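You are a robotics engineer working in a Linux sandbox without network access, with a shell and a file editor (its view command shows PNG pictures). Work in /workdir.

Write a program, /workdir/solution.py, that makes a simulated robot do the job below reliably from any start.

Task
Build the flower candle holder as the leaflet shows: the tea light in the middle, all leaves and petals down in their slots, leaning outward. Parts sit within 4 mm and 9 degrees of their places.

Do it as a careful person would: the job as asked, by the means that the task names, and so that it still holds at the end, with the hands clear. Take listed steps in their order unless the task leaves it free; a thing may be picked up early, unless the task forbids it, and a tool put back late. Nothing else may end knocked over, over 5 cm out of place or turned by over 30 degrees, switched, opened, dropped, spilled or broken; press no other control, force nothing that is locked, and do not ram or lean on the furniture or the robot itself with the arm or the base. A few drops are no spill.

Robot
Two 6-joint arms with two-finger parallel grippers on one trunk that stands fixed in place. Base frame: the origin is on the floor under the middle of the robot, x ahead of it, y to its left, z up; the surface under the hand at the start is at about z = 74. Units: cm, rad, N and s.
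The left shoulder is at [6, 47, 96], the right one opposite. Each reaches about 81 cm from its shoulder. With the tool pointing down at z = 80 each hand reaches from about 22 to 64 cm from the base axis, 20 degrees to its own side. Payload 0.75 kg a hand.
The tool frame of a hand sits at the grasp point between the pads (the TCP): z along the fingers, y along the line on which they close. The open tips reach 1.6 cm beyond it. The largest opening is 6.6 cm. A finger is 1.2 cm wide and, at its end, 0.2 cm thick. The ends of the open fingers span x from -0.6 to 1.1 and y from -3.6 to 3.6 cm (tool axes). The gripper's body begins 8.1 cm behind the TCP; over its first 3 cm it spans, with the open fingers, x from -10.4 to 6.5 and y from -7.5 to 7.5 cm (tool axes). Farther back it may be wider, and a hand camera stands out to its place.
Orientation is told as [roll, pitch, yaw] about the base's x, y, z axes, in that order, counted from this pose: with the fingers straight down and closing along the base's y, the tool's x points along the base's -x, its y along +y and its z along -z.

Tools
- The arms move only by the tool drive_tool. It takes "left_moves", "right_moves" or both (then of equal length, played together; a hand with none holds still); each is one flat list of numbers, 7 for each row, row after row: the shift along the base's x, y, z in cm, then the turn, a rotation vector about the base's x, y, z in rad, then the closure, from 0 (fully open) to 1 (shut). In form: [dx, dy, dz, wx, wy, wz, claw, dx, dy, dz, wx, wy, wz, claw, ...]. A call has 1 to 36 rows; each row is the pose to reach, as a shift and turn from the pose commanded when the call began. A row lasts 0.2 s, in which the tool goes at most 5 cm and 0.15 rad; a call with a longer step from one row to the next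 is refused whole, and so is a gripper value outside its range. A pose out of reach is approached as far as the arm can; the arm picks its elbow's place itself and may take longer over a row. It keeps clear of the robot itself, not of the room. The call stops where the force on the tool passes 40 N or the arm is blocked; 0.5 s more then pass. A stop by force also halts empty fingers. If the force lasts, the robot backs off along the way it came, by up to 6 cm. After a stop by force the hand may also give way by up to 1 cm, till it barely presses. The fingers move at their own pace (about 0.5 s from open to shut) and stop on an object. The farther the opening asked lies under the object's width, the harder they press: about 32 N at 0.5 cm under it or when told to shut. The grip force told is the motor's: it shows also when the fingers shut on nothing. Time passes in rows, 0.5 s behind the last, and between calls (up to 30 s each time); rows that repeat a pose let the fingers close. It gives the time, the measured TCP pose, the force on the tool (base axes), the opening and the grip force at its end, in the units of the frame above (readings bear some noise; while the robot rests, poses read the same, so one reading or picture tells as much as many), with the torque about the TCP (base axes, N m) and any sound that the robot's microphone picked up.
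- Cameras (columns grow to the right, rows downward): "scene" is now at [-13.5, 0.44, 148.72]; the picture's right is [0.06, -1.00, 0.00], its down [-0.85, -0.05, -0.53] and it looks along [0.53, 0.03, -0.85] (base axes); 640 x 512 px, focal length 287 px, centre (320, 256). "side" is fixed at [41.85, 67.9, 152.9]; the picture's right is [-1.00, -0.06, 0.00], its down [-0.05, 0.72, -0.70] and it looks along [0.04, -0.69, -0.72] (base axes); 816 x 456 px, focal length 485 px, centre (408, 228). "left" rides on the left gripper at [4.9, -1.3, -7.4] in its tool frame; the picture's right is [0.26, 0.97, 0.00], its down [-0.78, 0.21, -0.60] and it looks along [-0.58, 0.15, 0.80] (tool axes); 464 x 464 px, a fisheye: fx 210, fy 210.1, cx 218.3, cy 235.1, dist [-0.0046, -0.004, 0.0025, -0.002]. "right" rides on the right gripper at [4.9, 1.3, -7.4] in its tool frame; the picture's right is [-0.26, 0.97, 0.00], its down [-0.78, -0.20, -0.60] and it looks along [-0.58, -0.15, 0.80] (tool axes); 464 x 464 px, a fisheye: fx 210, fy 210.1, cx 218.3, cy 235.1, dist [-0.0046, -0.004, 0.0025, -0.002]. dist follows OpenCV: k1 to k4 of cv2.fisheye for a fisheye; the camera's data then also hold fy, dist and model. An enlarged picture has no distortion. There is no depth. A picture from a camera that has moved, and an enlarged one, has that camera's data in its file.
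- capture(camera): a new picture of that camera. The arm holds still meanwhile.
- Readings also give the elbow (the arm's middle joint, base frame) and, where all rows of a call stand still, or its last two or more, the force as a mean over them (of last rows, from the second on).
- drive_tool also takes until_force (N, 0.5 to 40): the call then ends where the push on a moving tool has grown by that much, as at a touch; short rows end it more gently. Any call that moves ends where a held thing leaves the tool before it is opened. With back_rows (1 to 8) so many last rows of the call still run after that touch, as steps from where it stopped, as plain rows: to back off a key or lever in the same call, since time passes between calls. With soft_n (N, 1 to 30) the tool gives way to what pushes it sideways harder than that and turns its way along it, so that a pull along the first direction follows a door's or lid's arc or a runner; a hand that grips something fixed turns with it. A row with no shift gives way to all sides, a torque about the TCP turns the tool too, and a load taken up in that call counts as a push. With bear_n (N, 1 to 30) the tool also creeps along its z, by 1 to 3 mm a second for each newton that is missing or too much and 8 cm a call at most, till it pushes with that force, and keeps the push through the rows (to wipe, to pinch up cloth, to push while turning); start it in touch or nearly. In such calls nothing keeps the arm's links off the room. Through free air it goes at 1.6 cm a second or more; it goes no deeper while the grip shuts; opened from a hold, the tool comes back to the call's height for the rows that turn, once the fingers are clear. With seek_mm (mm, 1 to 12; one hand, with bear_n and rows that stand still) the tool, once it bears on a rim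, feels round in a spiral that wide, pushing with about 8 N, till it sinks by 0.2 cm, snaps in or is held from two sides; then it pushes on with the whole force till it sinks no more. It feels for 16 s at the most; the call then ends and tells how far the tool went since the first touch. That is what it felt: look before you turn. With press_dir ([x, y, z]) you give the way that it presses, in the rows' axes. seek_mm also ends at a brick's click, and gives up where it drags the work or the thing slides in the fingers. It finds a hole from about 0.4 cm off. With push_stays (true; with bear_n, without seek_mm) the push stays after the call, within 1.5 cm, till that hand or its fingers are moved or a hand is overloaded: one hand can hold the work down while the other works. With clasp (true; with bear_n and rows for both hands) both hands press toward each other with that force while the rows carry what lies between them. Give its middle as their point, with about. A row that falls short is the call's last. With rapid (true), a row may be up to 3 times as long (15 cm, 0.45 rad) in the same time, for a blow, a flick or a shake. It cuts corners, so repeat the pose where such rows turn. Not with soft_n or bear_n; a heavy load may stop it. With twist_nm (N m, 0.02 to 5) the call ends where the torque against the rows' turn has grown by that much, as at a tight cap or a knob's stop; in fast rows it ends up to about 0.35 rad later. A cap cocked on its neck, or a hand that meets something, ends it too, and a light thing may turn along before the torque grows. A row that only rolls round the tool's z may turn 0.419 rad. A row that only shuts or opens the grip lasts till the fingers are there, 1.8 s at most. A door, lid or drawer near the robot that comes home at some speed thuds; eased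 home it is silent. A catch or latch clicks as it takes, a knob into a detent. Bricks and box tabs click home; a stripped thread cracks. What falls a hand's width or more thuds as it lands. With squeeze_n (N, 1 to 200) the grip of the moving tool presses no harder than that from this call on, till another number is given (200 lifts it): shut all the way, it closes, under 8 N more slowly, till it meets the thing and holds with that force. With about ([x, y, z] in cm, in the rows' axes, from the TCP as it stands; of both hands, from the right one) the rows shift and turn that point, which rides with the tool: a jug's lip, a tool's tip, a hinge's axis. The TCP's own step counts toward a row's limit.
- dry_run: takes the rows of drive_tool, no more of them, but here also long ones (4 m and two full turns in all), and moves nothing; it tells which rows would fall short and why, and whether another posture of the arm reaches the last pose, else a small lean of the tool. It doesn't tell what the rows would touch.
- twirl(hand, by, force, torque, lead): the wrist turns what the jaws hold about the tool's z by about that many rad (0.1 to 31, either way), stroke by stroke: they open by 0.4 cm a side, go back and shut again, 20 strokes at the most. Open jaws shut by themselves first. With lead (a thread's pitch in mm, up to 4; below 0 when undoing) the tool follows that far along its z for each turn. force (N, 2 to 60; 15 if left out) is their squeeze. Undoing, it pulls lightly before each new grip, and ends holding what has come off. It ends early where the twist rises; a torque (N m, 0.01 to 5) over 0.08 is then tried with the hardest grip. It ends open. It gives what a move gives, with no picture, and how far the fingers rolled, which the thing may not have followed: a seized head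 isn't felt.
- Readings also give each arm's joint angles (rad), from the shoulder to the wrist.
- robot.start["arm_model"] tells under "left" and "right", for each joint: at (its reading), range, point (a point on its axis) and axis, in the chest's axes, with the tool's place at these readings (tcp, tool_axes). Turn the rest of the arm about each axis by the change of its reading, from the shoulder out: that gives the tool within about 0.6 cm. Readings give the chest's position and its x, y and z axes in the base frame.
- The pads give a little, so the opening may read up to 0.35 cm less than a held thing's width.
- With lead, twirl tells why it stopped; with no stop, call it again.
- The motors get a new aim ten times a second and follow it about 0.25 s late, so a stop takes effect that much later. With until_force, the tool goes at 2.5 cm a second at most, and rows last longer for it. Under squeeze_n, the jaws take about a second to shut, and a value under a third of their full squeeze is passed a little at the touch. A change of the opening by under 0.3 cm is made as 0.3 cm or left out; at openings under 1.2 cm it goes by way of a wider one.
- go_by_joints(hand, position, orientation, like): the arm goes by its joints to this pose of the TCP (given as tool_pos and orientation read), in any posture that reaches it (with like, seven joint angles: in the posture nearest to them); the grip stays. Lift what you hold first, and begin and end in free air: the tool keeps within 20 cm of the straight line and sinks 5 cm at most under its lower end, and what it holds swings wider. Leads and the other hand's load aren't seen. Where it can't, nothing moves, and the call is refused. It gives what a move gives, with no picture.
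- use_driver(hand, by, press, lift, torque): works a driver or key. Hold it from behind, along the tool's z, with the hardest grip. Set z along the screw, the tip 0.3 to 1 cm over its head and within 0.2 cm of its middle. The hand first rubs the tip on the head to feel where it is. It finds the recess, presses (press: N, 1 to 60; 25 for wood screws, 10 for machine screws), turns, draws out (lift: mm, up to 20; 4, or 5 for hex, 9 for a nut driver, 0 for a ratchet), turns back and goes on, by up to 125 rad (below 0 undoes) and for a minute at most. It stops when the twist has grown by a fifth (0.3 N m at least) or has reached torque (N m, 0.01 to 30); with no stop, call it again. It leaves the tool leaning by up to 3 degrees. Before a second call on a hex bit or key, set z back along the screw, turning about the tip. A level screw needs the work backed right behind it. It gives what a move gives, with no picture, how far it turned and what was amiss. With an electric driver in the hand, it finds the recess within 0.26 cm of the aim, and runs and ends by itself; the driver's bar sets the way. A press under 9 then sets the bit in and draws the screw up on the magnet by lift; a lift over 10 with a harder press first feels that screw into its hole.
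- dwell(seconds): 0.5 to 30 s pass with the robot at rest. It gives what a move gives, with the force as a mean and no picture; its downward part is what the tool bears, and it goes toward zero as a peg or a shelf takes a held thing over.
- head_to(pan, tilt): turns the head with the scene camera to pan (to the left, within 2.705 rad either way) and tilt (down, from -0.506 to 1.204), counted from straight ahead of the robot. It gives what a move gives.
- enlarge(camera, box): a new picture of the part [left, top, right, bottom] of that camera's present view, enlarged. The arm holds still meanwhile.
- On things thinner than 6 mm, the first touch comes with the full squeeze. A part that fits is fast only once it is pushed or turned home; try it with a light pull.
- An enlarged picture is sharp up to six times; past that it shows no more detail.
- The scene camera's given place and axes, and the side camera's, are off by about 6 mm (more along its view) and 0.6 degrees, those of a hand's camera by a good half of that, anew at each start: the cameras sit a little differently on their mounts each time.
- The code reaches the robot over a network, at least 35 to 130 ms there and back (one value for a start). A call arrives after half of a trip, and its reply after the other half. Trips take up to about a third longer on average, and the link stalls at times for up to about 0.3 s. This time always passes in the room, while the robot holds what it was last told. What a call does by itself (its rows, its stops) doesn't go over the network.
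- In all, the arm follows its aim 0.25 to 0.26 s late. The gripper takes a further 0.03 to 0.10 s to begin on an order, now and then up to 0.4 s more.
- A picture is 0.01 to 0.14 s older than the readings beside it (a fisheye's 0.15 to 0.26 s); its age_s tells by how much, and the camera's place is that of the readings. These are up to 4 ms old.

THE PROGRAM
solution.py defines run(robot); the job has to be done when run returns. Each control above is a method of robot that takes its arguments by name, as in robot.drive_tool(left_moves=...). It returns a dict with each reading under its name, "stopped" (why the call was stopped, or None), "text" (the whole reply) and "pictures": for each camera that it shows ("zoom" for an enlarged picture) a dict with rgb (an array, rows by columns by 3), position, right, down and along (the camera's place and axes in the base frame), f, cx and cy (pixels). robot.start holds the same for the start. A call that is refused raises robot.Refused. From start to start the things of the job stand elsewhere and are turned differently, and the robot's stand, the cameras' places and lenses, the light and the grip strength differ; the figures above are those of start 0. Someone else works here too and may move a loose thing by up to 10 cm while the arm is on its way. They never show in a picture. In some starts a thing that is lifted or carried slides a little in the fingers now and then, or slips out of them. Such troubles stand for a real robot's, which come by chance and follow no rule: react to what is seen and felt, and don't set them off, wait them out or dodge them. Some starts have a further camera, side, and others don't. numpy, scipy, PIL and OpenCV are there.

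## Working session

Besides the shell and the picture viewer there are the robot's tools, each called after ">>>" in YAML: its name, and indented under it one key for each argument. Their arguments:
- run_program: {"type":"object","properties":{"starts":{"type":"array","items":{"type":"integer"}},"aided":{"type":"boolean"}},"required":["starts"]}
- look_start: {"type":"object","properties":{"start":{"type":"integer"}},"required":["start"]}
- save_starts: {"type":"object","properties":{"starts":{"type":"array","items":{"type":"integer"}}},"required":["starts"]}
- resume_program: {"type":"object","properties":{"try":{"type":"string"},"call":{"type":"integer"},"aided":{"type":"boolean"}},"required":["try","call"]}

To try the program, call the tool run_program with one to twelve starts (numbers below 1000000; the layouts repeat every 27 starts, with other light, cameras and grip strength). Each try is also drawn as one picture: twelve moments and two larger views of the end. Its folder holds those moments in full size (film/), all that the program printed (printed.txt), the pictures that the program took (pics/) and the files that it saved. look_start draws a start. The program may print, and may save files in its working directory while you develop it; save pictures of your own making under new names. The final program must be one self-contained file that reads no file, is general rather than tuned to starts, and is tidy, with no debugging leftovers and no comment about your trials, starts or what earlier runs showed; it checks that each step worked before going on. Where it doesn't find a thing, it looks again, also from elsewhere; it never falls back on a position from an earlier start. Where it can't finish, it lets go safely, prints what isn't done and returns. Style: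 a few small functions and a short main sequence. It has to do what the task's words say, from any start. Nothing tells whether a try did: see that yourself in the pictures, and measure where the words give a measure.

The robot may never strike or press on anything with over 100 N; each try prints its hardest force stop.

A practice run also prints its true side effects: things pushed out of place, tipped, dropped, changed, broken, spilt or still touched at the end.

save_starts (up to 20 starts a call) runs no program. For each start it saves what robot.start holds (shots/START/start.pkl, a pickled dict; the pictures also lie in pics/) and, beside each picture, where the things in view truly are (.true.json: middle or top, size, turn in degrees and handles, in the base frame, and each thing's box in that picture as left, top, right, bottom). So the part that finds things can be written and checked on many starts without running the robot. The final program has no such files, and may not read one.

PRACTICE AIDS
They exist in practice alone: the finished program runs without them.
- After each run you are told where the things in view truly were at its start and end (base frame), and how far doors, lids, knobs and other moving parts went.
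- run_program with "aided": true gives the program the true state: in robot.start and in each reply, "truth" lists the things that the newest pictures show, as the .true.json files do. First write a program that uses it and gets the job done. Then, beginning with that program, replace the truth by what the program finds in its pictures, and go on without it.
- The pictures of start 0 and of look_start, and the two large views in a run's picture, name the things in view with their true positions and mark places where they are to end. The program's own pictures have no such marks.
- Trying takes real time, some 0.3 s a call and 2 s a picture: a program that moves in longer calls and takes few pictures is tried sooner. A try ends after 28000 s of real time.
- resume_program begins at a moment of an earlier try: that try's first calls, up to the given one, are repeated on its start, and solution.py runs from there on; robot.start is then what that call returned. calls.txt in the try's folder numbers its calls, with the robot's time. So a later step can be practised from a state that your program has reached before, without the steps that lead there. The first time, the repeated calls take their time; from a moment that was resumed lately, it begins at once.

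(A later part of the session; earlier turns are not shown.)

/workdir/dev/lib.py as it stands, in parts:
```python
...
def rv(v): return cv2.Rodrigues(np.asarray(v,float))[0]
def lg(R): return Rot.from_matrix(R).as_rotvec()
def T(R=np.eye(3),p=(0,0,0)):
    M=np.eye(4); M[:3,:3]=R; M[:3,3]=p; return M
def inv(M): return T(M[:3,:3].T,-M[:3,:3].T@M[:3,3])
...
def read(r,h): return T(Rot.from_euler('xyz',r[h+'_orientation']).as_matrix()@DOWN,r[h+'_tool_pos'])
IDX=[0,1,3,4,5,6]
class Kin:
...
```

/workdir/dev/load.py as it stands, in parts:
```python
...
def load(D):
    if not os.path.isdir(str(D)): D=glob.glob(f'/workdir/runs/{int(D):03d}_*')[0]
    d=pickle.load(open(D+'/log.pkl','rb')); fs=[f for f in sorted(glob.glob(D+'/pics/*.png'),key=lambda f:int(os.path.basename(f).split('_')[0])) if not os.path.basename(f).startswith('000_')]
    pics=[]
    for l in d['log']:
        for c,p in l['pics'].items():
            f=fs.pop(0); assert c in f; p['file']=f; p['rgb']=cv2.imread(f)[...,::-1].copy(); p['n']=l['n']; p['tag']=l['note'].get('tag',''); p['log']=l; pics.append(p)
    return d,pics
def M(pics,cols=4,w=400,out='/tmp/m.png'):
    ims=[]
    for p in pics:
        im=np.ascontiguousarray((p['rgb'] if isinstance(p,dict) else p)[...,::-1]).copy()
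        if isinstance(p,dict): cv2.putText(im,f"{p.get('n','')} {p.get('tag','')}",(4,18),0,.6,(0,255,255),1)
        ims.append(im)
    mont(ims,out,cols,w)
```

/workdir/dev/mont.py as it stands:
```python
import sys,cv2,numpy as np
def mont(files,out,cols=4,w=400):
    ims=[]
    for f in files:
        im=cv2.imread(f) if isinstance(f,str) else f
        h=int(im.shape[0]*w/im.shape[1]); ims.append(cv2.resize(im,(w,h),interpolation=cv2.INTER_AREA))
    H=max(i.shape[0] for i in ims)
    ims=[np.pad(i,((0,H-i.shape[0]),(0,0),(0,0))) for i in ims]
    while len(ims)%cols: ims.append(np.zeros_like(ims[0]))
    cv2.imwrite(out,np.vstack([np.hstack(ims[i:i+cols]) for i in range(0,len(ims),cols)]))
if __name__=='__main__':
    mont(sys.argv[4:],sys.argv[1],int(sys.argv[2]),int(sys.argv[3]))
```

```bash
cd /workdir; cat dev/vis0.py; cat dev/load.py; cat dev/e6.py
```

```text
from scipy.interpolate import CubicSpline
from scipy.ndimage import map_coordinates
NW,NT=11,5
TS=np.linspace(0,1,121)
def unpack(g): return dict(S=g[0],w=np.r_[g[1:NW],0],th=g[NW:NW+NT],t=g[NW+NT:NW+NT+3],cup=g[NW+NT+3:NW+NT+6],e=g[NW+NT+6])
def surf(g,tau,phi):
    k=unpack(g); sg=np.linspace(0,1,201); th=CubicSpline(np.linspace(0,1,NT),k['th'])(sg)
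    ds=k['S']/200; m=(th[1:]+th[:-1])/2; U=np.r_[0,np.cumsum(np.sin(m))*ds]; Z=np.r_[0,np.cumsum(np.cos(m))*ds]
    s=np.sin(tau*np.pi/2); w=CubicSpline(np.linspace(0,1,NW),k['w'])(tau); a=np.interp(s,sg,th)
    t=CubicSpline([0,.5,1],k['t'])(s)/2; t=t*w/np.sqrt(w*w+(t*.5)**2); c=CubicSpline([0,.5,1],k['cup'])(s)
    f=lambda x:np.sign(x)*np.abs(x)**k['e']
    y=w*f(np.cos(phi)); n=t*f(np.sin(phi))-c*y*y
    return np.stack([np.interp(s,sg,U)+n*np.cos(a),y,np.interp(s,sg,Z)-n*np.sin(a)],-1)
def init(kind):
    tau=np.linspace(0,1,NW)[:-1]; s=np.sin(tau*np.pi/2)
    if kind=='leaf': return np.r_[6.3,np.interp(s,[0,.12,.5,.75,1],[.5,.55,1.5,1.1,0]),0,.7,1,1.1,1.15,.4,.4,.3,0,.05,.05,.7]
    return np.r_[7.2,np.interp(s,[0,.12,.45,.68,.85,.96,1],[.7,.8,2.,2.5,2.1,1.1,0]),0,.5,.75,.85,.9,.4,.4,.3,0,.03,.03,.7]
def score(rgb,kind):
    r,g,b=cv2.GaussianBlur(rgb.astype(np.float32),(0,0),.8).transpose(2,0,1)
    if kind=='leaf': return (g-np.maximum(r,b))/(g+15)-.08
    return np.minimum((r-g)/(r+15)-.12,(b-g)/(r+15)+.04)
TAU,PHI=np.meshgrid(np.linspace(0,.995,50),np.linspace(0,2*np.pi,49),indexing='ij')
def contour(g,G,p):
    "tau,phi of outline points, pixel normals"
    X=xf(G,surf(g,TAU,PHI)); 
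    if X[...,2].min()<1: return None
    uv=proj_cam(p,X)
    N=np.cross(np.gradient(X,axis=0),np.gradient(X,axis=1)); N/=np.linalg.norm(N,axis=2,keepdims=True)+1e-12
    if (N[20,12]@(X[20,12]-X[20,36]))<0: N=-N
    d=(N*X).sum(2); i,j=np.nonzero(d[:,:-1]*d[:,1:]<0); f=d[i,j]/(d[i,j]-d[i,j+1])
    tau=TAU[i,j]; phi=PHI[i,j]+f*(PHI[0,1]); Y=xf(G,surf(g,tau,phi)); u=proj_cam(p,Y)
    n=proj_cam(p,Y+.01*(N[i,j]*(1-f[:,None])+N[i,j+1]*f[:,None]))-u; n/=np.linalg.norm(n,axis=1)[:,None]
    H,W=p['rgb'].shape[:2]; m=np.zeros((H,W),np.uint8)
    if np.abs(uv).max()>1e4: return None
    Q=np.round(np.stack([uv[:-1,:-1],uv[1:,:-1],uv[1:,1:],uv[:-1,1:]],2).reshape(-1,4,2)*16).astype(np.int32)
    for q in Q: cv2.fillConvexPoly(m,q,1,8,4)
    o=np.round(u+2.5*n).astype(int); ok=(o>=6).all(1)&(o[:,0]<W-6)&(o[:,1]<H-6); ok[ok]=m[o[ok,1],o[ok,0]]==0
    ok&=tau>.03
    return tau[ok],phi[ok],u[ok],n[ok]
def edges(p,kind,u,n,rad):
    if 'sc' not in p: p['sc']=score(p['rgb'],kind); p['fl']=p['rgb'].astype(np.float32)
    s=np.arange(-rad,rad+.01,.5); Q=u[:,None]+s[None,:,None]*n[:,None]
    v=map_coordinates(p['sc'],[Q[...,1],Q[...,0]],order=1,mode='nearest')>0
    tr=v[:,:-1]&~v[:,1:]; dist=np.where(tr,np.abs(s[:-1]+.25),1e9); j=dist.argmin(1); ok=tr.any(1)
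    e=u+(s[j]+.25)[:,None]*n
    s=np.arange(-4,4.01,.5); Q=e[:,None]+s[None,:,None]*n[:,None]
    c=np.stack([map_coordinates(p['fl'][...,k],[Q[...,1],Q[...,0]],order=1,mode='nearest') for k in range(3)],-1)
    a,b=c[:,:3].mean(1),c[:,-3:].mean(1)
    # chroma direction blind to the part's own shading
    ah=a/np.linalg.norm(a,axis=1)[:,None]; dv=b-(b*ah).sum(1)[:,None]*ah; L=(dv*dv).sum(1)
    al=np.clip((c*dv[:,None]).sum(2)/(L[:,None]+1e-6),-.1,1.1)
    off=(1-al).sum(1)*.5-4.25
    ok&=(L>15**2)&(np.abs(off)<2.5)
    return e+off[:,None]*n,ok

GS={'leaf':np.array([6.5258, 0.6605, 0.7275, 1.1543, 1.4661, 1.4382, 1.2054, 0.8812, 0.5473, 0.2593, 0.0937, 0.134, 0.4478, 1.0983, 1.3016, 1.2466, 0.4986, 0.474, 0.4227, 0.1178, -0.0302, -0.0571, 0.6091]),'petal':np.array([7.3098, 0.8594, 0.9656, 1.5576, 2.1679, 2.4672, 2.4554, 2.2364, 1.8308, 1.281, 0.5944, 0.0855, 0.3628, 0.8136, 0.9307, 0.9356, 0.3279, 0.5517, 0.3896, 0.0547, 0.0334, 0.0573, 0.6267])}

from scipy.optimize import least_squares
WID={'leaf':np.array([1.62,0,2.69]),'petal':np.array([2.04,0,4.14])}
def fit_part(p,kind,G,rads=(30,20,12,8,5,4,3),prior=(30,3)):
    g=GS[kind]; G0=G.copy()
    for rad in rads:
        tau,phi,u,n=contour(g,G,p); e,ok=edges(p,kind,u,n,rad); X=surf(g,tau,phi)[ok]; C=T(p=WID[kind])
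        def res(x):
            H=G@C@T(rv(x[:3]),x[3:])@inv(C); D=inv(G0@C)@H@C
            return np.r_[((proj_cam(p,xf(H,X))-e[ok])*n[ok]).sum(1),lg(D[:3,:3])*prior[0],D[:3,3]*prior[1]]
        r=least_squares(res,np.zeros(6),loss='soft_l1',f_scale=rad/6); G=G@C@T(rv(r.x[:3]),r.x[3:])@inv(C)
    return G,ok.mean(),np.median(np.abs(r.fun))
def coarse(p,kind,G):
    m=(score(p['rgb'],kind)>0).astype(np.uint8); n,lab,stt,cen=cv2.connectedComponentsWithStats(m); cen=cen[1:][stt[1:,4]>1500]
    c=xf(G,WID[kind]); u=proj_cam(p,c); k=cen[np.linalg.norm(cen-u,axis=1).argmin()]
    return shift(G,[*((k-u)/p['f']*c[2]),0])
def base_fit(p):
    im=p['rgb'].astype(int); cream=((im[...,0]>130)&(im[...,0]>im[...,2]+10)).astype(np.uint8)
    cs,h=cv2.findContours(cream,cv2.RETR_CCOMP,cv2.CHAIN_APPROX_NONE)
    B=np.array([c.mean(0)[0] for c,hh in zip(cs,h[0]) if hh[3]>=0 and 40<cv2.contourArea(c)<2500])
    C=campose(p); D=np.c_[(B[:,0]-p['cx'])/p['f'],(B[:,1]-p['cy'])/p['f'],np.ones(len(B))]@C[:3,:3].T; W=(C[:3,3]+D*((76.4-C[2,3])/D[:,2])[:,None])[:,:2]
    best=None
    pat=lambda a:np.array([[(4.9 if k%2 else 3.1)*f(a+k*np.pi/5) for f in(np.cos,np.sin)] for k in range(10)])
    for a in np.radians(np.arange(0,72,3)):
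        for w in W:
            for m in pat(a):
                dd=np.linalg.norm((pat(a)+w-m)[:,None]-W[None],axis=2); sc=np.minimum(dd.min(1),1).sum()
                if best is None or sc<best[0]: best=(sc,a,w-m,dd)
    sc,a,c,dd=best; ok=dd.min(1)<1; G=inv(C)@T(rv([0,0,a]),[*c,76.4]); X=np.c_[pat(0),np.zeros(10)][ok]; U=B[dd.argmin(1)][ok]
    r=least_squares(lambda x:(proj_cam(p,xf(G@T(rv(x[:3]),x[3:]),X))-U).ravel(),np.zeros(6),loss='soft_l1')
    return C@G@T(rv(r.x[:3]),r.x[3:])
def pe(G): return f"{G[:3,3].round(2)} {np.degrees(lg(G[:3,:3])).round(1)}"
def settle6(A,G,n=2,**kw):
    A.go(G,**kw)
    for _ in range(n): A.go(T(rv(.7*lg(G[:3,:3]@A.pose[:3,:3].T))@A.cmd[:3,:3],A.cmd[:3,3]+G[:3,3]-A.pose[:3,3]))
def see_part(R,A,kind,W,co=True):
    f=R.capture(camera=A.h)['pictures'][A.h]; p=zoom(R,A.h,f,xf(W,WID[kind]*.6),5.5); R.note(tag=kind)
    G=inv(campose(p))@W
    if co: G=coarse(p,kind,G)
    G,a,b=fit_part(p,kind,G); W=campose(p)@G
    print('  seen',pe(W),'in tool',pe(inv(A.pose)@W@T(p=WID[kind])@T(DOWN)),round(a,2),round(b,2)); return W
import pickle,glob,cv2,os,sys
sys.path.insert(0,'/workdir/dev')
from lib import *
from mont import mont
def last(): return sorted(glob.glob('/workdir/runs/*'))[-1]
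def load(D):
    if not os.path.isdir(str(D)): D=glob.glob(f'/workdir/runs/{int(D):03d}_*')[0]
    d=pickle.load(open(D+'/log.pkl','rb')); fs=[f for f in sorted(glob.glob(D+'/pics/*.png'),key=lambda f:int(os.path.basename(f).split('_')[0])) if not os.path.basename(f).startswith('000_')]
    pics=[]
    for l in d['log']:
        for c,p in l['pics'].items():
            f=fs.pop(0); assert c in f; p['file']=f; p['rgb']=cv2.imread(f)[...,::-1].copy(); p['n']=l['n']; p['tag']=l['note'].get('tag',''); p['log']=l; pics.append(p)
    return d,pics
def M(pics,cols=4,w=400,out='/tmp/m.png'):
    ims=[]
    for p in pics:
        im=np.ascontiguousarray((p['rgb'] if isinstance(p,dict) else p)[...,::-1]).copy()
        if isinstance(p,dict): cv2.putText(im,f"{p.get('n','')} {p.get('tag','')}",(4,18),0,.6,(0,255,255),1)
        ims.append(im)
    mont(ims,out,cols,w)
def run(robot):
    R=Log(robot); L=Arm(R,'left'); Q=Arm(R,'right')
    for A,sg in((L,1),(Q,-1)):
        jump(A,aim([38,sg*25,102],0,0)); jump(A,aim([30,sg*48,100],0,20))
    R.head_to(pan=0,tilt=.9); R.capture(camera='scene'); R.enlarge(camera='scene',box=[150,150,490,400]); R.note(tag='survey')
    for A,sg in((L,1),(Q,-1)):
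        jump(A,aim([38,sg*14,92],-sg*30,15))
        for c in(0,.5,.85):
            A.go(A.cmd,claw=c,hold=4)
            R.enlarge(camera=A.h,box=[120,120,340,340]); R.note(tag='finger',w=A.r[A.h+'_width'],h=A.h,tool=A.pose)
        jump(A,aim([30,sg*48,100],0,20))
    R.save()
```

```bash
cd /workdir; cat dev/basefine.py; cat dev/layouts.py; cat dev/mk.sh; cat dev/mont.py; cd dev; python -c "
from load import *
d,p=load('/workdir/runs/011_start3')
M([q for q in p if q['tag'] in('finger',)],3,464)
for q in p: print(q['n'],q['tag'],q['rgb'].shape,q['f'],q['cx'],q['cy'])
"
```

```text
from load import *
exec(open('vis0.py').read())
def slotmodel():
    X=[];N=[]
    for k in range(10):
        a=k*np.pi/5; r,l,w=(4.9,1.236,.536) if k%2 else (3.1,1.636,.536); R=rv([0,0,a])
        for s in(-1,1):
            for t in np.linspace(-.35,.35,7): X.append(R@[r+s*w/2,t*l,0]);N.append(R@[s,0,0])
            for t in np.linspace(-.2,.2,3): X.append(R@[r+t*w,s*l/2,0]);N.append(R@[0,s,0])
    return np.array(X),np.array(N)
def fine(p,G):
    X,N=slotmodel(); gray=cv2.GaussianBlur(p['rgb'].mean(2).astype(np.float32),(0,0),.7)
    for rad in(5,3,3):
        u=proj_cam(p,xf(G,X)); t=proj_cam(p,xf(G,X+.01*np.cross([0,0,1],N)))-u; n=np.c_[t[:,1],-t[:,0]]; n/=np.linalg.norm(n,axis=1)[:,None]
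        n*=np.sign(((proj_cam(p,xf(G,X+.01*N))-u)*n).sum(1))[:,None]
        s=np.arange(-rad,rad+.01,.25); Q=u[:,None]+s[None,:,None]*n[:,None]
        v=map_coordinates(gray,[Q[...,1],Q[...,0]],order=3,mode='nearest'); gr=np.gradient(v,axis=1)*4
        j=gr.argmax(1); ok=(gr.max(1)>8)&(j>0)&(j<len(s)-1); e=u+s[j][:,None]*n
        r=least_squares(lambda x:((proj_cam(p,xf(G@T(rv(x[:3]),x[3:]),X))-e)*n).sum(1)[ok],np.zeros(6),loss='soft_l1',f_scale=.3); G=G@T(rv(r.x[:3]),r.x[3:])
    return G
d,P=load(8); K=Kin(d['start'],'right'); S=[p for p in P if p['tag']=='step']
rows=[]; W0=None
q=np.array([l for l in d['log'] if l['call']=='drive_tool'][-2]['reply']['right_joint angles'])[IDX]
LG={l['n']:l for l in d['log']}
CT=None
for p in S:
    C=campose(p); G=fine(p,inv(C)@(base_fit(p) if W0 is None else W0)); W=C@G
    if W0 is None: W0=W
    l=LG[p['n']-1]; Tr=read(l['reply'],'right')
    if CT is None: CT=inv(Tr)@C
    qc=K.ik(l['note']['cmd'],q)[0]; qr=K.ik(C@inv(CT),q)[0]; Tt=W0@inv(G)@inv(CT); qt=K.ik(Tt,q)[0]
    rows.append(np.r_[l['note']['j'],qc,qr,qt,Tr[:3,3],Tt[:3,3],K.ik(Tr,q)[0],np.array(l['reply']['right_joint angles'])[IDX]])
np.save('/tmp/steps.npy',rows)
import json,glob,pickle,os
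for s in range(27):
    th={}
    for f in glob.glob(f'shots/{s}/pics/*.true.json'):
        for t in json.load(open(f))['things']:
            th[(t['name'],tuple(t['centre']))]=t
    st=pickle.load(open(f'shots/{s}/start.pkl','rb'))
    print(s,list(st['pictures']), st['left_tool_pos'],st['right_tool_pos'],st['head pan, tilt'])
    for (n,c),t in sorted(th.items()):
        if 'clay' not in n: print('    ',n,c,t['size'],t['yaw'])
    for n in('clay leaf','clay petal'):
        L=[t for (m,c),t in sorted(th.items()) if m==n]
        if L: print('    ',n,[t['centre'][:2] for t in L],L[0]['yaw'],L[0]['size'],L[0]['foot_top_z'])
#!/bin/sh
cat /workdir/dev/lib.py "$@" > /workdir/solution.py
import sys,cv2,numpy as np
def mont(files,out,cols=4,w=400):
    ims=[]
    for f in files:
        im=cv2.imread(f) if isinstance(f,str) else f
        h=int(im.shape[0]*w/im.shape[1]); ims.append(cv2.resize(im,(w,h),interpolation=cv2.INTER_AREA))
    H=max(i.shape[0] for i in ims)
    ims=[np.pad(i,((0,H-i.shape[0]),(0,0),(0,0))) for i in ims]
    while len(ims)%cols: ims.append(np.zeros_like(ims[0]))
    cv2.imwrite(out,np.vstack([np.hstack(ims[i:i+cols]) for i in range(0,len(ims),cols)]))
if __name__=='__main__':
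    mont(sys.argv[4:],sys.argv[1],int(sys.argv[2]),int(sys.argv[3]))
6  (512, 640, 3) 279.5 320.0 256.0
7 survey (512, 640, 3) 526.1 320.0 220.2
10 finger (464, 464, 3) 346.5 201.3 245.5
12 finger (464, 464, 3) 346.5 201.3 245.5
14 finger (464, 464, 3) 346.5 201.3 245.5
18 finger (464, 464, 3) 346.5 201.3 245.5
20 finger (464, 464, 3) 346.5 201.3 245.5
22 finger (464, 464, 3) 346.5 201.3 245.5
```

View /tmp/m.png

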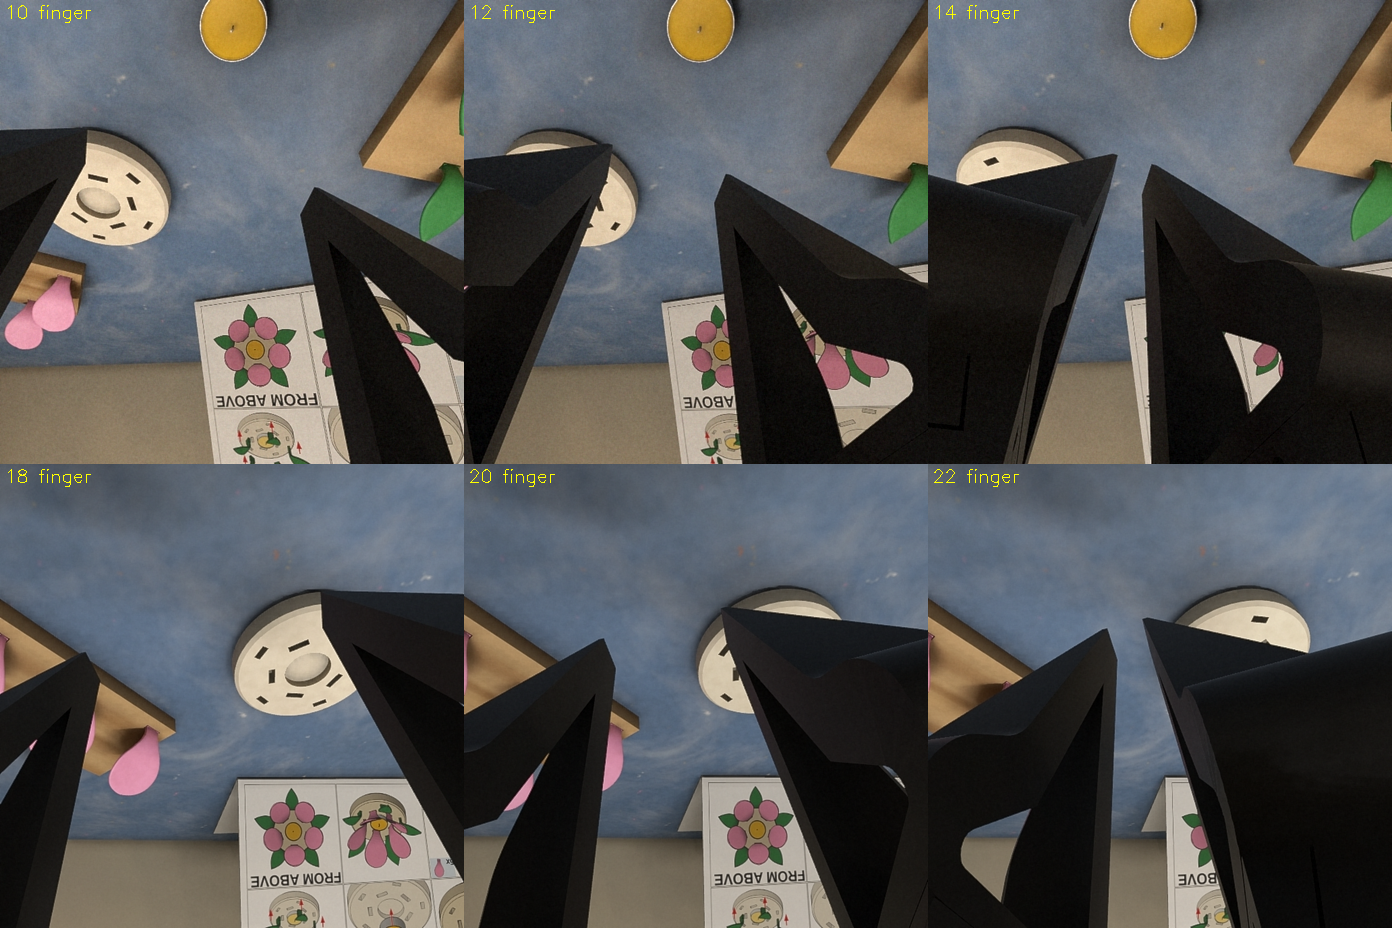

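View /workdir/start0/pics/000_scene.png

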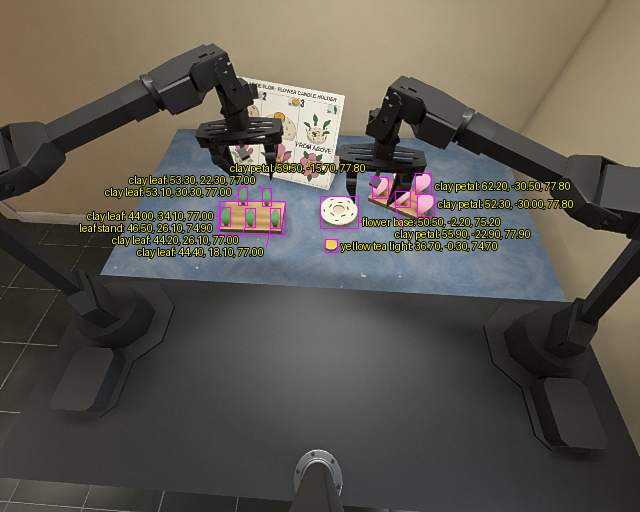

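```bash
cd /workdir/dev; python -c "
from load import *
d,p=load(7)
print([(q['n'],q['tag'],int(q['f'])) for q in p])
S=[q for q in p if q['tag'] in('leaf','petal','tab')]
M(S[:12],4,400)
"; cat fitshape.py | head -60
```

```text
[(3, '', 421), (5, '', 210), (6, 'leaf', 398), (10, '', 210), (11, 'leaf', 348), (15, '', 210), (16, 'leaf', 269), (17, 'before', 3430), (19, '', 210), (20, 'leaf', 273), (22, '', 210), (23, 'leaf', 271), (24, 'lifted', 4087), (25, '', 210), (26, 'tab', 1370), (29, '', 210), (30, 'leaf', 276), (32, '', 210), (33, 'leaf', 272), (35, '', 210), (36, 'leaf', 246), (38, '', 210), (39, 'leaf', 225), (41, '', 210), (42, 'leaf', 216), (44, '', 210), (45, 'leaf', 217), (47, '', 210), (48, 'leaf', 216), (49, 'pressed', 4175), (52, '', 210), (53, 'petal', 396), (57, '', 210), (58, 'petal', 341), (62, '', 210), (63, 'petal', 272), (64, 'before', 4925), (66, '', 210), (67, 'petal', 278), (69, '', 210), (70, 'petal', 280), (71, 'lifted', 5926), (72, '', 210), (73, 'tab', 1145), (76, '', 210), (77, 'petal', 209), (79, '', 210), (80, 'petal', 144), (82, '', 210), (83, 'petal', 143), (85, '', 210), (86, 'petal', 108), (88, '', 210), (89, 'petal', 108)]
from shape import *
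from scipy.optimize import least_squares
kind=sys.argv[1]
d,P=load(6)
tr=d['log'][0]['reply']['truth']; st=[t for t in tr if t['name']==kind+' stand'][0]
Wd=T(rv([0,0,np.radians(st['yaw']+90)]),[*st['centre'][:2],75.8])
SL=[(-4.5,-8),(-4.5,0),(-4.5,8),(4.5,-4),(4.5,4)]
groups=[]
for p in P:
    if kind in p['tag'] and p.get('model')!='fisheye' and 'side' not in p['tag']:
        for gq in groups:
            if np.linalg.norm(gq[0]['position']-p['position'])<1.0:
                if np.linalg.norm(gq[0]['position']-p['position'])<.05: gq.append(p)
                break
        else: groups.append([p])
groups.append([p for p in P if kind+' side' in p['tag']])
print([[p['n'] for p in g] for g in groups])
poses=[inv(campose(g[0]))@Wd for g in groups]
g=init(kind); g0=g.copy(); pl=np.array([np.radians(3),0.0,0.])
def place(pl,k): return T(rv([0,np.radians(3),0]),[SL[k][0]+pl[1],SL[k][1],pl[2]*0])
# stand top edges
E=[];EN=[]
for t in np.linspace(-.95,.95,30):
    for s in(-1,1): E+=[(6*s,10*t,0),(6*t,10*s,0)]; EN+=[(s,0,0),(0,s,0)]
E=np.array(E);EN=np.array(EN,float)
# coarse: blob centroids
for i,gq in enumerate(groups[:-1]):
    p=gq[0]; m=(score(p['rgb'],kind)>0).astype(np.uint8); n,lab,stt,cen=cv2.connectedComponentsWithStats(m); cen=cen[1:][stt[1:,4]>150]
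    c0=surf(g,np.array([.42]),np.array([1.57]))[0]; X=np.array([xf(place(pl,k),c0) for k in range(5)])
    for it in range(4):
        u=proj_cam(p,xf(poses[i],X)); D=np.linalg.norm(u[:,None]-cen[None],axis=2); ok=D.min(1)<[35,25,15,15][it]; U=cen[D.argmin(1)]
        r=least_squares(lambda x:np.r_[(proj_cam(p,xf(T(rv(x[:3]),x[3:])@poses[i],X))-U)[ok].ravel(),x[:3]*40,x[3:]*12],np.zeros(6),loss='soft_l1',f_scale=2); poses[i]=T(rv(r.x[:3]),r.x[3:])@poses[i]
for it,rad in enumerate([20,14,10,8,6,5,4,3,3,3]):
    obs=[];eo=[]
    for i,gq in enumerate(groups):
        for p in gq:
            for k in range(5):
                c=contour(g,poses[i]@place(pl,k),p)
                if c is None or len(c[0])<10: continue
                e,ok=edges(p,kind,c[2],c[3],rad)
                if ok.sum()>8: obs.append((i,p,k,c[0][ok],c[1][ok],e[ok],c[3][ok]))
            if it>1:
                Y=xf(poses[i],E); u=proj_cam(p,Y); t=proj_cam(p,xf(poses[i],E+.01*np.cross([0,0,1],EN)))-u; n=np.c_[t[:,1],-t[:,0]]; n/=np.linalg.norm(n,axis=1)[:,None]
                n*=np.sign(((proj_cam(p,xf(poses[i],E+.01*EN))-u)*n).sum(1))[:,None]
                s=np.arange(-rad,rad+.01,.25); Q=u[:,None]+s[None,:,None]*n[:,None]
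                if 'red' not in p: p['red']=cv2.GaussianBlur(p['rgb'][...,0].astype(np.float32),(0,0),.8)
                v=map_coordinates(p['red'],[Q[...,1],Q[...,0]],order=3,mode='nearest'); gr=-np.gradient(v,axis=1)*4; j=gr.argmax(1)
                H,W=p['red'].shape; ok=(gr.max(1)>8)&(j>0)&(j<len(s)-1)&(u>8).all(1)&(u[:,0]<W-8)&(u[:,1]<H-8)&(Y[:,2]>1)&(map_coordinates(score(p['rgb'],kind),[Q[...,1],Q[...,0]],order=0,mode='nearest').max(1)<0)
                eo.append((i,p,ok,(u+s[j][:,None]*n)[ok],n[ok]))
    ng=len(g); taus=np.concatenate([o[3] for o in obs]); phis=np.concatenate([o[4] for o in obs]); cuts=np.cumsum([len(o[3]) for o in obs])[:-1]
    def res(x):
        gg=x[:ng]; pp=x[ng:ng+3]; Gs=[G@T(rv(y[:3]),y[3:]) for G,y in zip(poses,x[ng+3:].reshape(-1,6))]
        Xs=np.split(surf(gg,taus,phis),cuts); PL=[place(pp,k) for k in range(5)]
        out=[((proj_cam(p,xf(Gs[i]@PL[k],X))-e)*n).sum(1) for (i,p,k,_,_,e,n),X in zip(obs,Xs)]
        out+=[((proj_cam(p,xf(Gs[i],E[ok]))-e)*n).sum(1)*1.5 for i,p,ok,e,n in eo]
        return np.r_[np.concatenate(out),(gg-g0)*(20 if it<2 else 1),(pp-pl)*(100 if it<3 else 1),x[ng+3:]*1]
    r=least_squares(res,np.r_[g,pl,np.zeros(6*len(groups))],loss='soft_l1' if it<4 else 'cauchy',f_scale=.5,max_nfev=8,x_scale='jac')
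    g=r.x[:ng]; pl=r.x[ng:ng+3]; poses=[G@T(rv(y[:3]),y[3:]) for G,y in zip(poses,r.x[ng+3:].reshape(-1,6))]
    print(it,len(r.fun),np.median(np.abs(r.fun)).round(3),np.percentile(np.abs(r.fun),90).round(3),pl,flush=True)
print(unpack(g)); X=surf(g,TAU,PHI).reshape(-1,3); print('bbox',X.min(0),X.max(0)); i=X[:,1].argmax(); print('widest',X[i])
```

View /tmp/m.png

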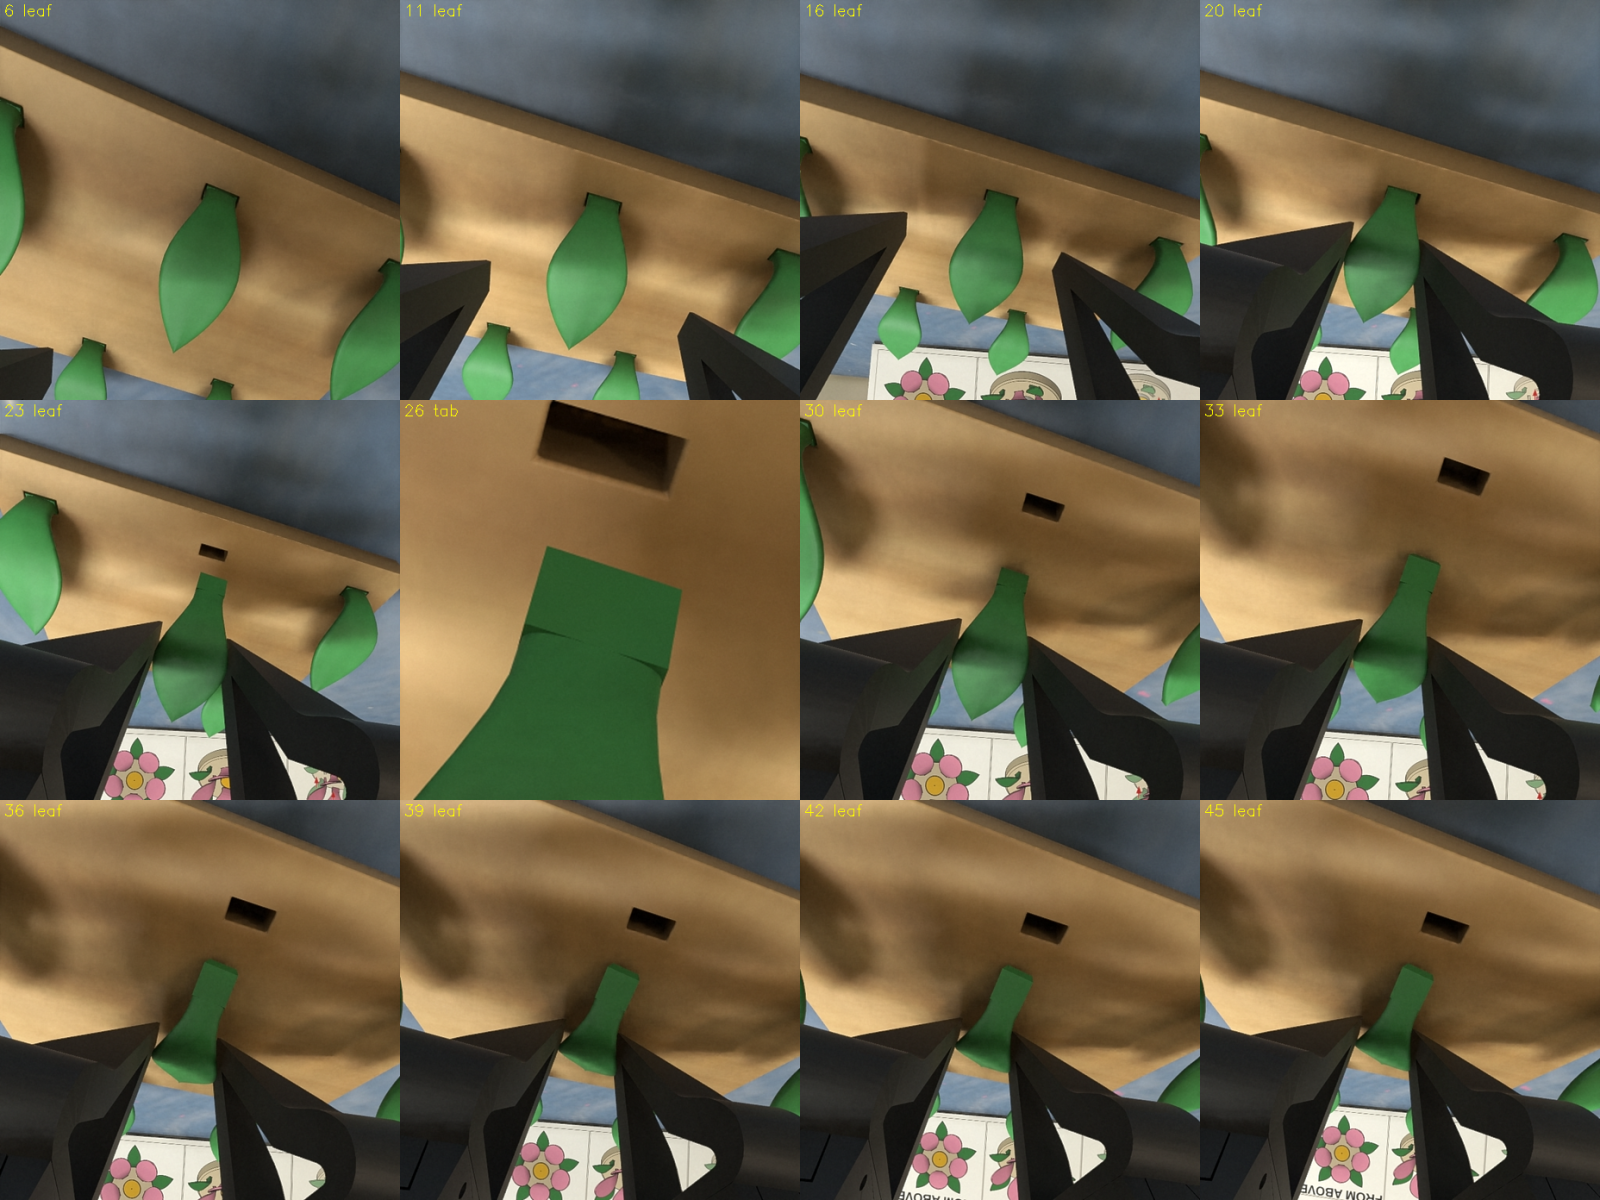

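```bash
cd /workdir/dev; python -c "
from load import *
for s in (0,5):
  st=pickle.load(open(f'../shots/{s}/start.pkl','rb'))
  print(st['chest position'],st['chest axes'])
  for h in('left','right'):
    K=Kin(st,h)
    print(h,K.q0,K.lim.tolist())
    # zero pose
    G=np.eye(4)
    for a,p,d in zip(K.A,K.P,-K.q0):
        print('  ',G[:3,:3]@a,G[:3,:3]@p+G[:3,3]); R=rv(a*d); G=G@T(R,p-R@p)
    print((G@K.M)[:3].round(3).tolist(), 'read-model',read(st,h)[:3,3]-K.M[:3,3],np.degrees(lg(read(st,h)[:3,:3]@K.M[:3,:3].T)), np.array(st[h+'_joint angles'])[IDX]-K.q0)
"

```

```text
[0.01, 0.01, 96.01] [[1.0, 0.0004, 0.0], [-0.0004, 1.0, 0.0], [0.0, 0.0, 1.0]]
left [0.873 0.116 1.34  0.001 1.697 0.872] [[-3.05433, 3.05433], [-1.81514, 1.22173], [0.03491, 3.10669], [-3.05433, 3.05433], [-1.8326, 2.19911], [-3.05433, 3.05433]]
   [ 0.  0. -1.] [ 5.991 47.012 91.21 ]
   [-0.  1.  0.] [ 5.991 47.012 96.01 ]
   [-0.  1. -0.] [ 11.945  47.011 126.008]
   [-0.  0. -1.] [ 11.947  47.009 146.008]
   [-0.  1.  0.] [ 11.942  47.012 156.005]
   [ 0. -0. -1.] [ 11.934  47.013 166.486]
[[1.0, 0.0, -0.001, 11.926], [-0.0, 1.0, 0.0, 47.016], [0.001, -0.0, 1.0, 175.987]] read-model [-0.003 -0.022 -0.01 ] [ 0.052 -0.023  0.012] [-0.    -0.001 -0.     0.001 -0.001  0.001]
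right [1.06  0.327 1.122 0.    1.705 1.057] [[-3.05433, 3.05433], [-1.81514, 1.22173], [0.03491, 3.10669], [-3.05433, 3.05433], [-1.8326, 2.19911], [-3.05433, 3.05433]]
   [0. 0. 1.] [  6.029 -46.988  91.2  ]
   [-0.  1.  0.] [  6.029 -46.988  96.01 ]
   [-0.  1.  0.] [ 11.978 -46.983 126.007]
   [-0.  0.  1.] [ 11.979 -46.984 146.01 ]
   [-0.  1. -0.] [ 11.979 -46.98  156.009]
   [-0. -0.  1.] [ 11.981 -46.986 166.48 ]
[[1.0, -0.001, -0.001, 11.973], [0.001, 1.0, -0.0, -46.983], [0.001, 0.0, 1.0, 175.981]] read-model [-0.003 -0.011 -0.02 ] [ 0.051 -0.018 -0.019] [-0.001  0.001 -0.     0.     0.     0.001]
[-0.01, -0.01, 96.0] [[1.0, 0.0004, 0.0], [-0.0004, 1.0, 0.0], [0.0, 0.0, 1.0]]
left [0.875 0.124 1.452 0.    1.577 0.874] [[-3.05433, 3.05433], [-1.81514, 1.22173], [0.03491, 3.10669], [-3.05433, 3.05433], [-1.8326, 2.19911], [-3.05433, 3.05433]]
   [ 0.  0. -1.] [ 5.971 46.992 91.2  ]
   [-0.  1.  0.] [ 5.971 46.992 96.   ]
   [-0.  1.  0.] [ 11.93   46.991 125.997]
   [ 0.  0. -1.] [ 11.926  46.994 145.99 ]
   [-0.  1.  0.] [ 11.929  46.997 155.993]
   [-0. -0. -1.] [ 11.932  46.994 166.464]
[[1.0, 0.001, -0.001, 11.924], [-0.001, 1.0, 0.0, 46.992], [0.001, -0.0, 1.0, 175.965]] read-model [ 0.007  0.008 -0.01 ] [0.023 0.028 0.015] [ 0.001  0.     0.     0.     0.001 -0.   ]
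right [1.059 0.334 1.031 0.003 1.789 1.059] [[-3.05433, 3.05433], [-1.81514, 1.22173], [0.03491, 3.10669], [-3.05433, 3.05433], [-1.8326, 2.19911], [-3.05433, 3.05433]]
   [0. 0. 1.] [  6.009 -47.008  91.19 ]
   [-0.  1.  0.] [  6.009 -47.008  96.   ]
   [-0.  1. -0.] [ 11.961 -47.007 126.002]
   [-0. -0.  1.] [ 11.961 -47.009 145.999]
   [-0.  1. -0.] [ 11.956 -47.008 156.003]
   [-0. -0.  1.] [ 11.952 -47.002 166.484]
[[1.0, -0.001, -0.001, 11.943], [0.001, 1.0, -0.0, -47.006], [0.001, 0.0, 1.0, 175.985]] read-model [0.027 0.019 0.   ] [-0.    -0.017  0.051] [-0.    -0.001 -0.     0.     0.    -0.001]
```

```bash
mkdir -p /workdir/src; cd /workdir/src; cat > a_geometry.py <<'EOF'
"""Builds the flower candle holder: tea light, five leaves, five petals.

Poses are 4x4 matrices in the robot's base frame; lengths are in cm.
"""
import itertools

import cv2
import numpy as np
from scipy.interpolate import CubicSpline
from scipy.ndimage import map_coordinates
from scipy.optimize import linear_sum_assignment
from scipy.spatial.transform import Rotation

# ---------------------------------------------------------------- geometry

DOWN = np.diag([-1.0, 1.0, -1.0])


def pose(place=(0, 0, 0), turn=(0, 0, 0)):
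    matrix = np.eye(4)
    matrix[:3, :3] = cv2.Rodrigues(np.array(turn, float))[0]
    matrix[:3, 3] = place
    return matrix


def frame(axes, place):
    return pose(place, Rotation.from_matrix(axes).as_rotvec())


def inverse(matrix):
    return np.linalg.inv(matrix)


def apply(matrix, points):
    return np.asarray(points, float) @ matrix[:3, :3].T + matrix[:3, 3]


def turn_of(matrix):
    return Rotation.from_matrix(matrix[:3, :3]).as_rotvec()


def heading(matrix):
    return np.arctan2(matrix[1, 0], matrix[0, 0])


def upright(place, yaw=0.0):
    return pose(place, (0, 0, yaw))


def raised(matrix, height):
    return pose((0, 0, height)) @ matrix


def aim(place, azimuth=0.0, pitch=0.0, roll=0.0, twist=0.0):
    """Tool at a place, fingers leaning from straight down toward an azimuth (degrees)."""
    turn = Rotation.from_euler('ZXYZ'[:3], [azimuth, roll, -pitch], degrees=True).as_matrix()
    return frame(turn @ DOWN, place) @ upright((0, 0, 0), np.radians(twist))


def circle(radius, z, count=60):
    angle = np.linspace(0, 2 * np.pi, count, endpoint=False)
    return np.c_[radius * np.cos(angle), radius * np.sin(angle), np.full(count, z)]


def box(xs, ys, zs):
    return np.array(list(itertools.product(xs, ys, zs)), float)

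EOF
cd ../dev; cat > lab.py <<'EOF'
from load import *
OTHER,DARK,TABLE,CREAM,WOOD,WAX,GREEN,PINK=range(8)
def classify(rgb):
    r,g,b=cv2.GaussianBlur(rgb.astype(np.float32),(0,0),.8).transpose(2,0,1)
    top=np.maximum(np.maximum(r,g),b); s=top+15; warm=(r-b)/s
    return np.select([(g-np.maximum(r,b))/s>.1,((r-g)/s>.13)&((b-g)/s>-.04),top<52,warm>.62,warm>.3,warm>.02,warm<-.04],[GREEN,PINK,DARK,WAX,WOOD,CREAM,TABLE],OTHER)
PAL=np.array([[128,128,128],[0,0,0],[0,0,255],[255,255,255],[160,80,0],[255,255,0],[0,200,0],[255,0,200]],np.uint8)
if __name__=='__main__':
    out=[]
    for s in(2,5,6,9,10,17,24):
        d,p=load(f'/workdir/runs/011_start{s}')
        for q in (p[1],p[2],p[5]):
            im=q['rgb']; out+=[cv2.resize(im,(464,400)),cv2.resize(PAL[classify(im)],(464,400),interpolation=0)]
    M(out[:36],6,300)
EOF
python lab.py
```

```text
(no output)
```

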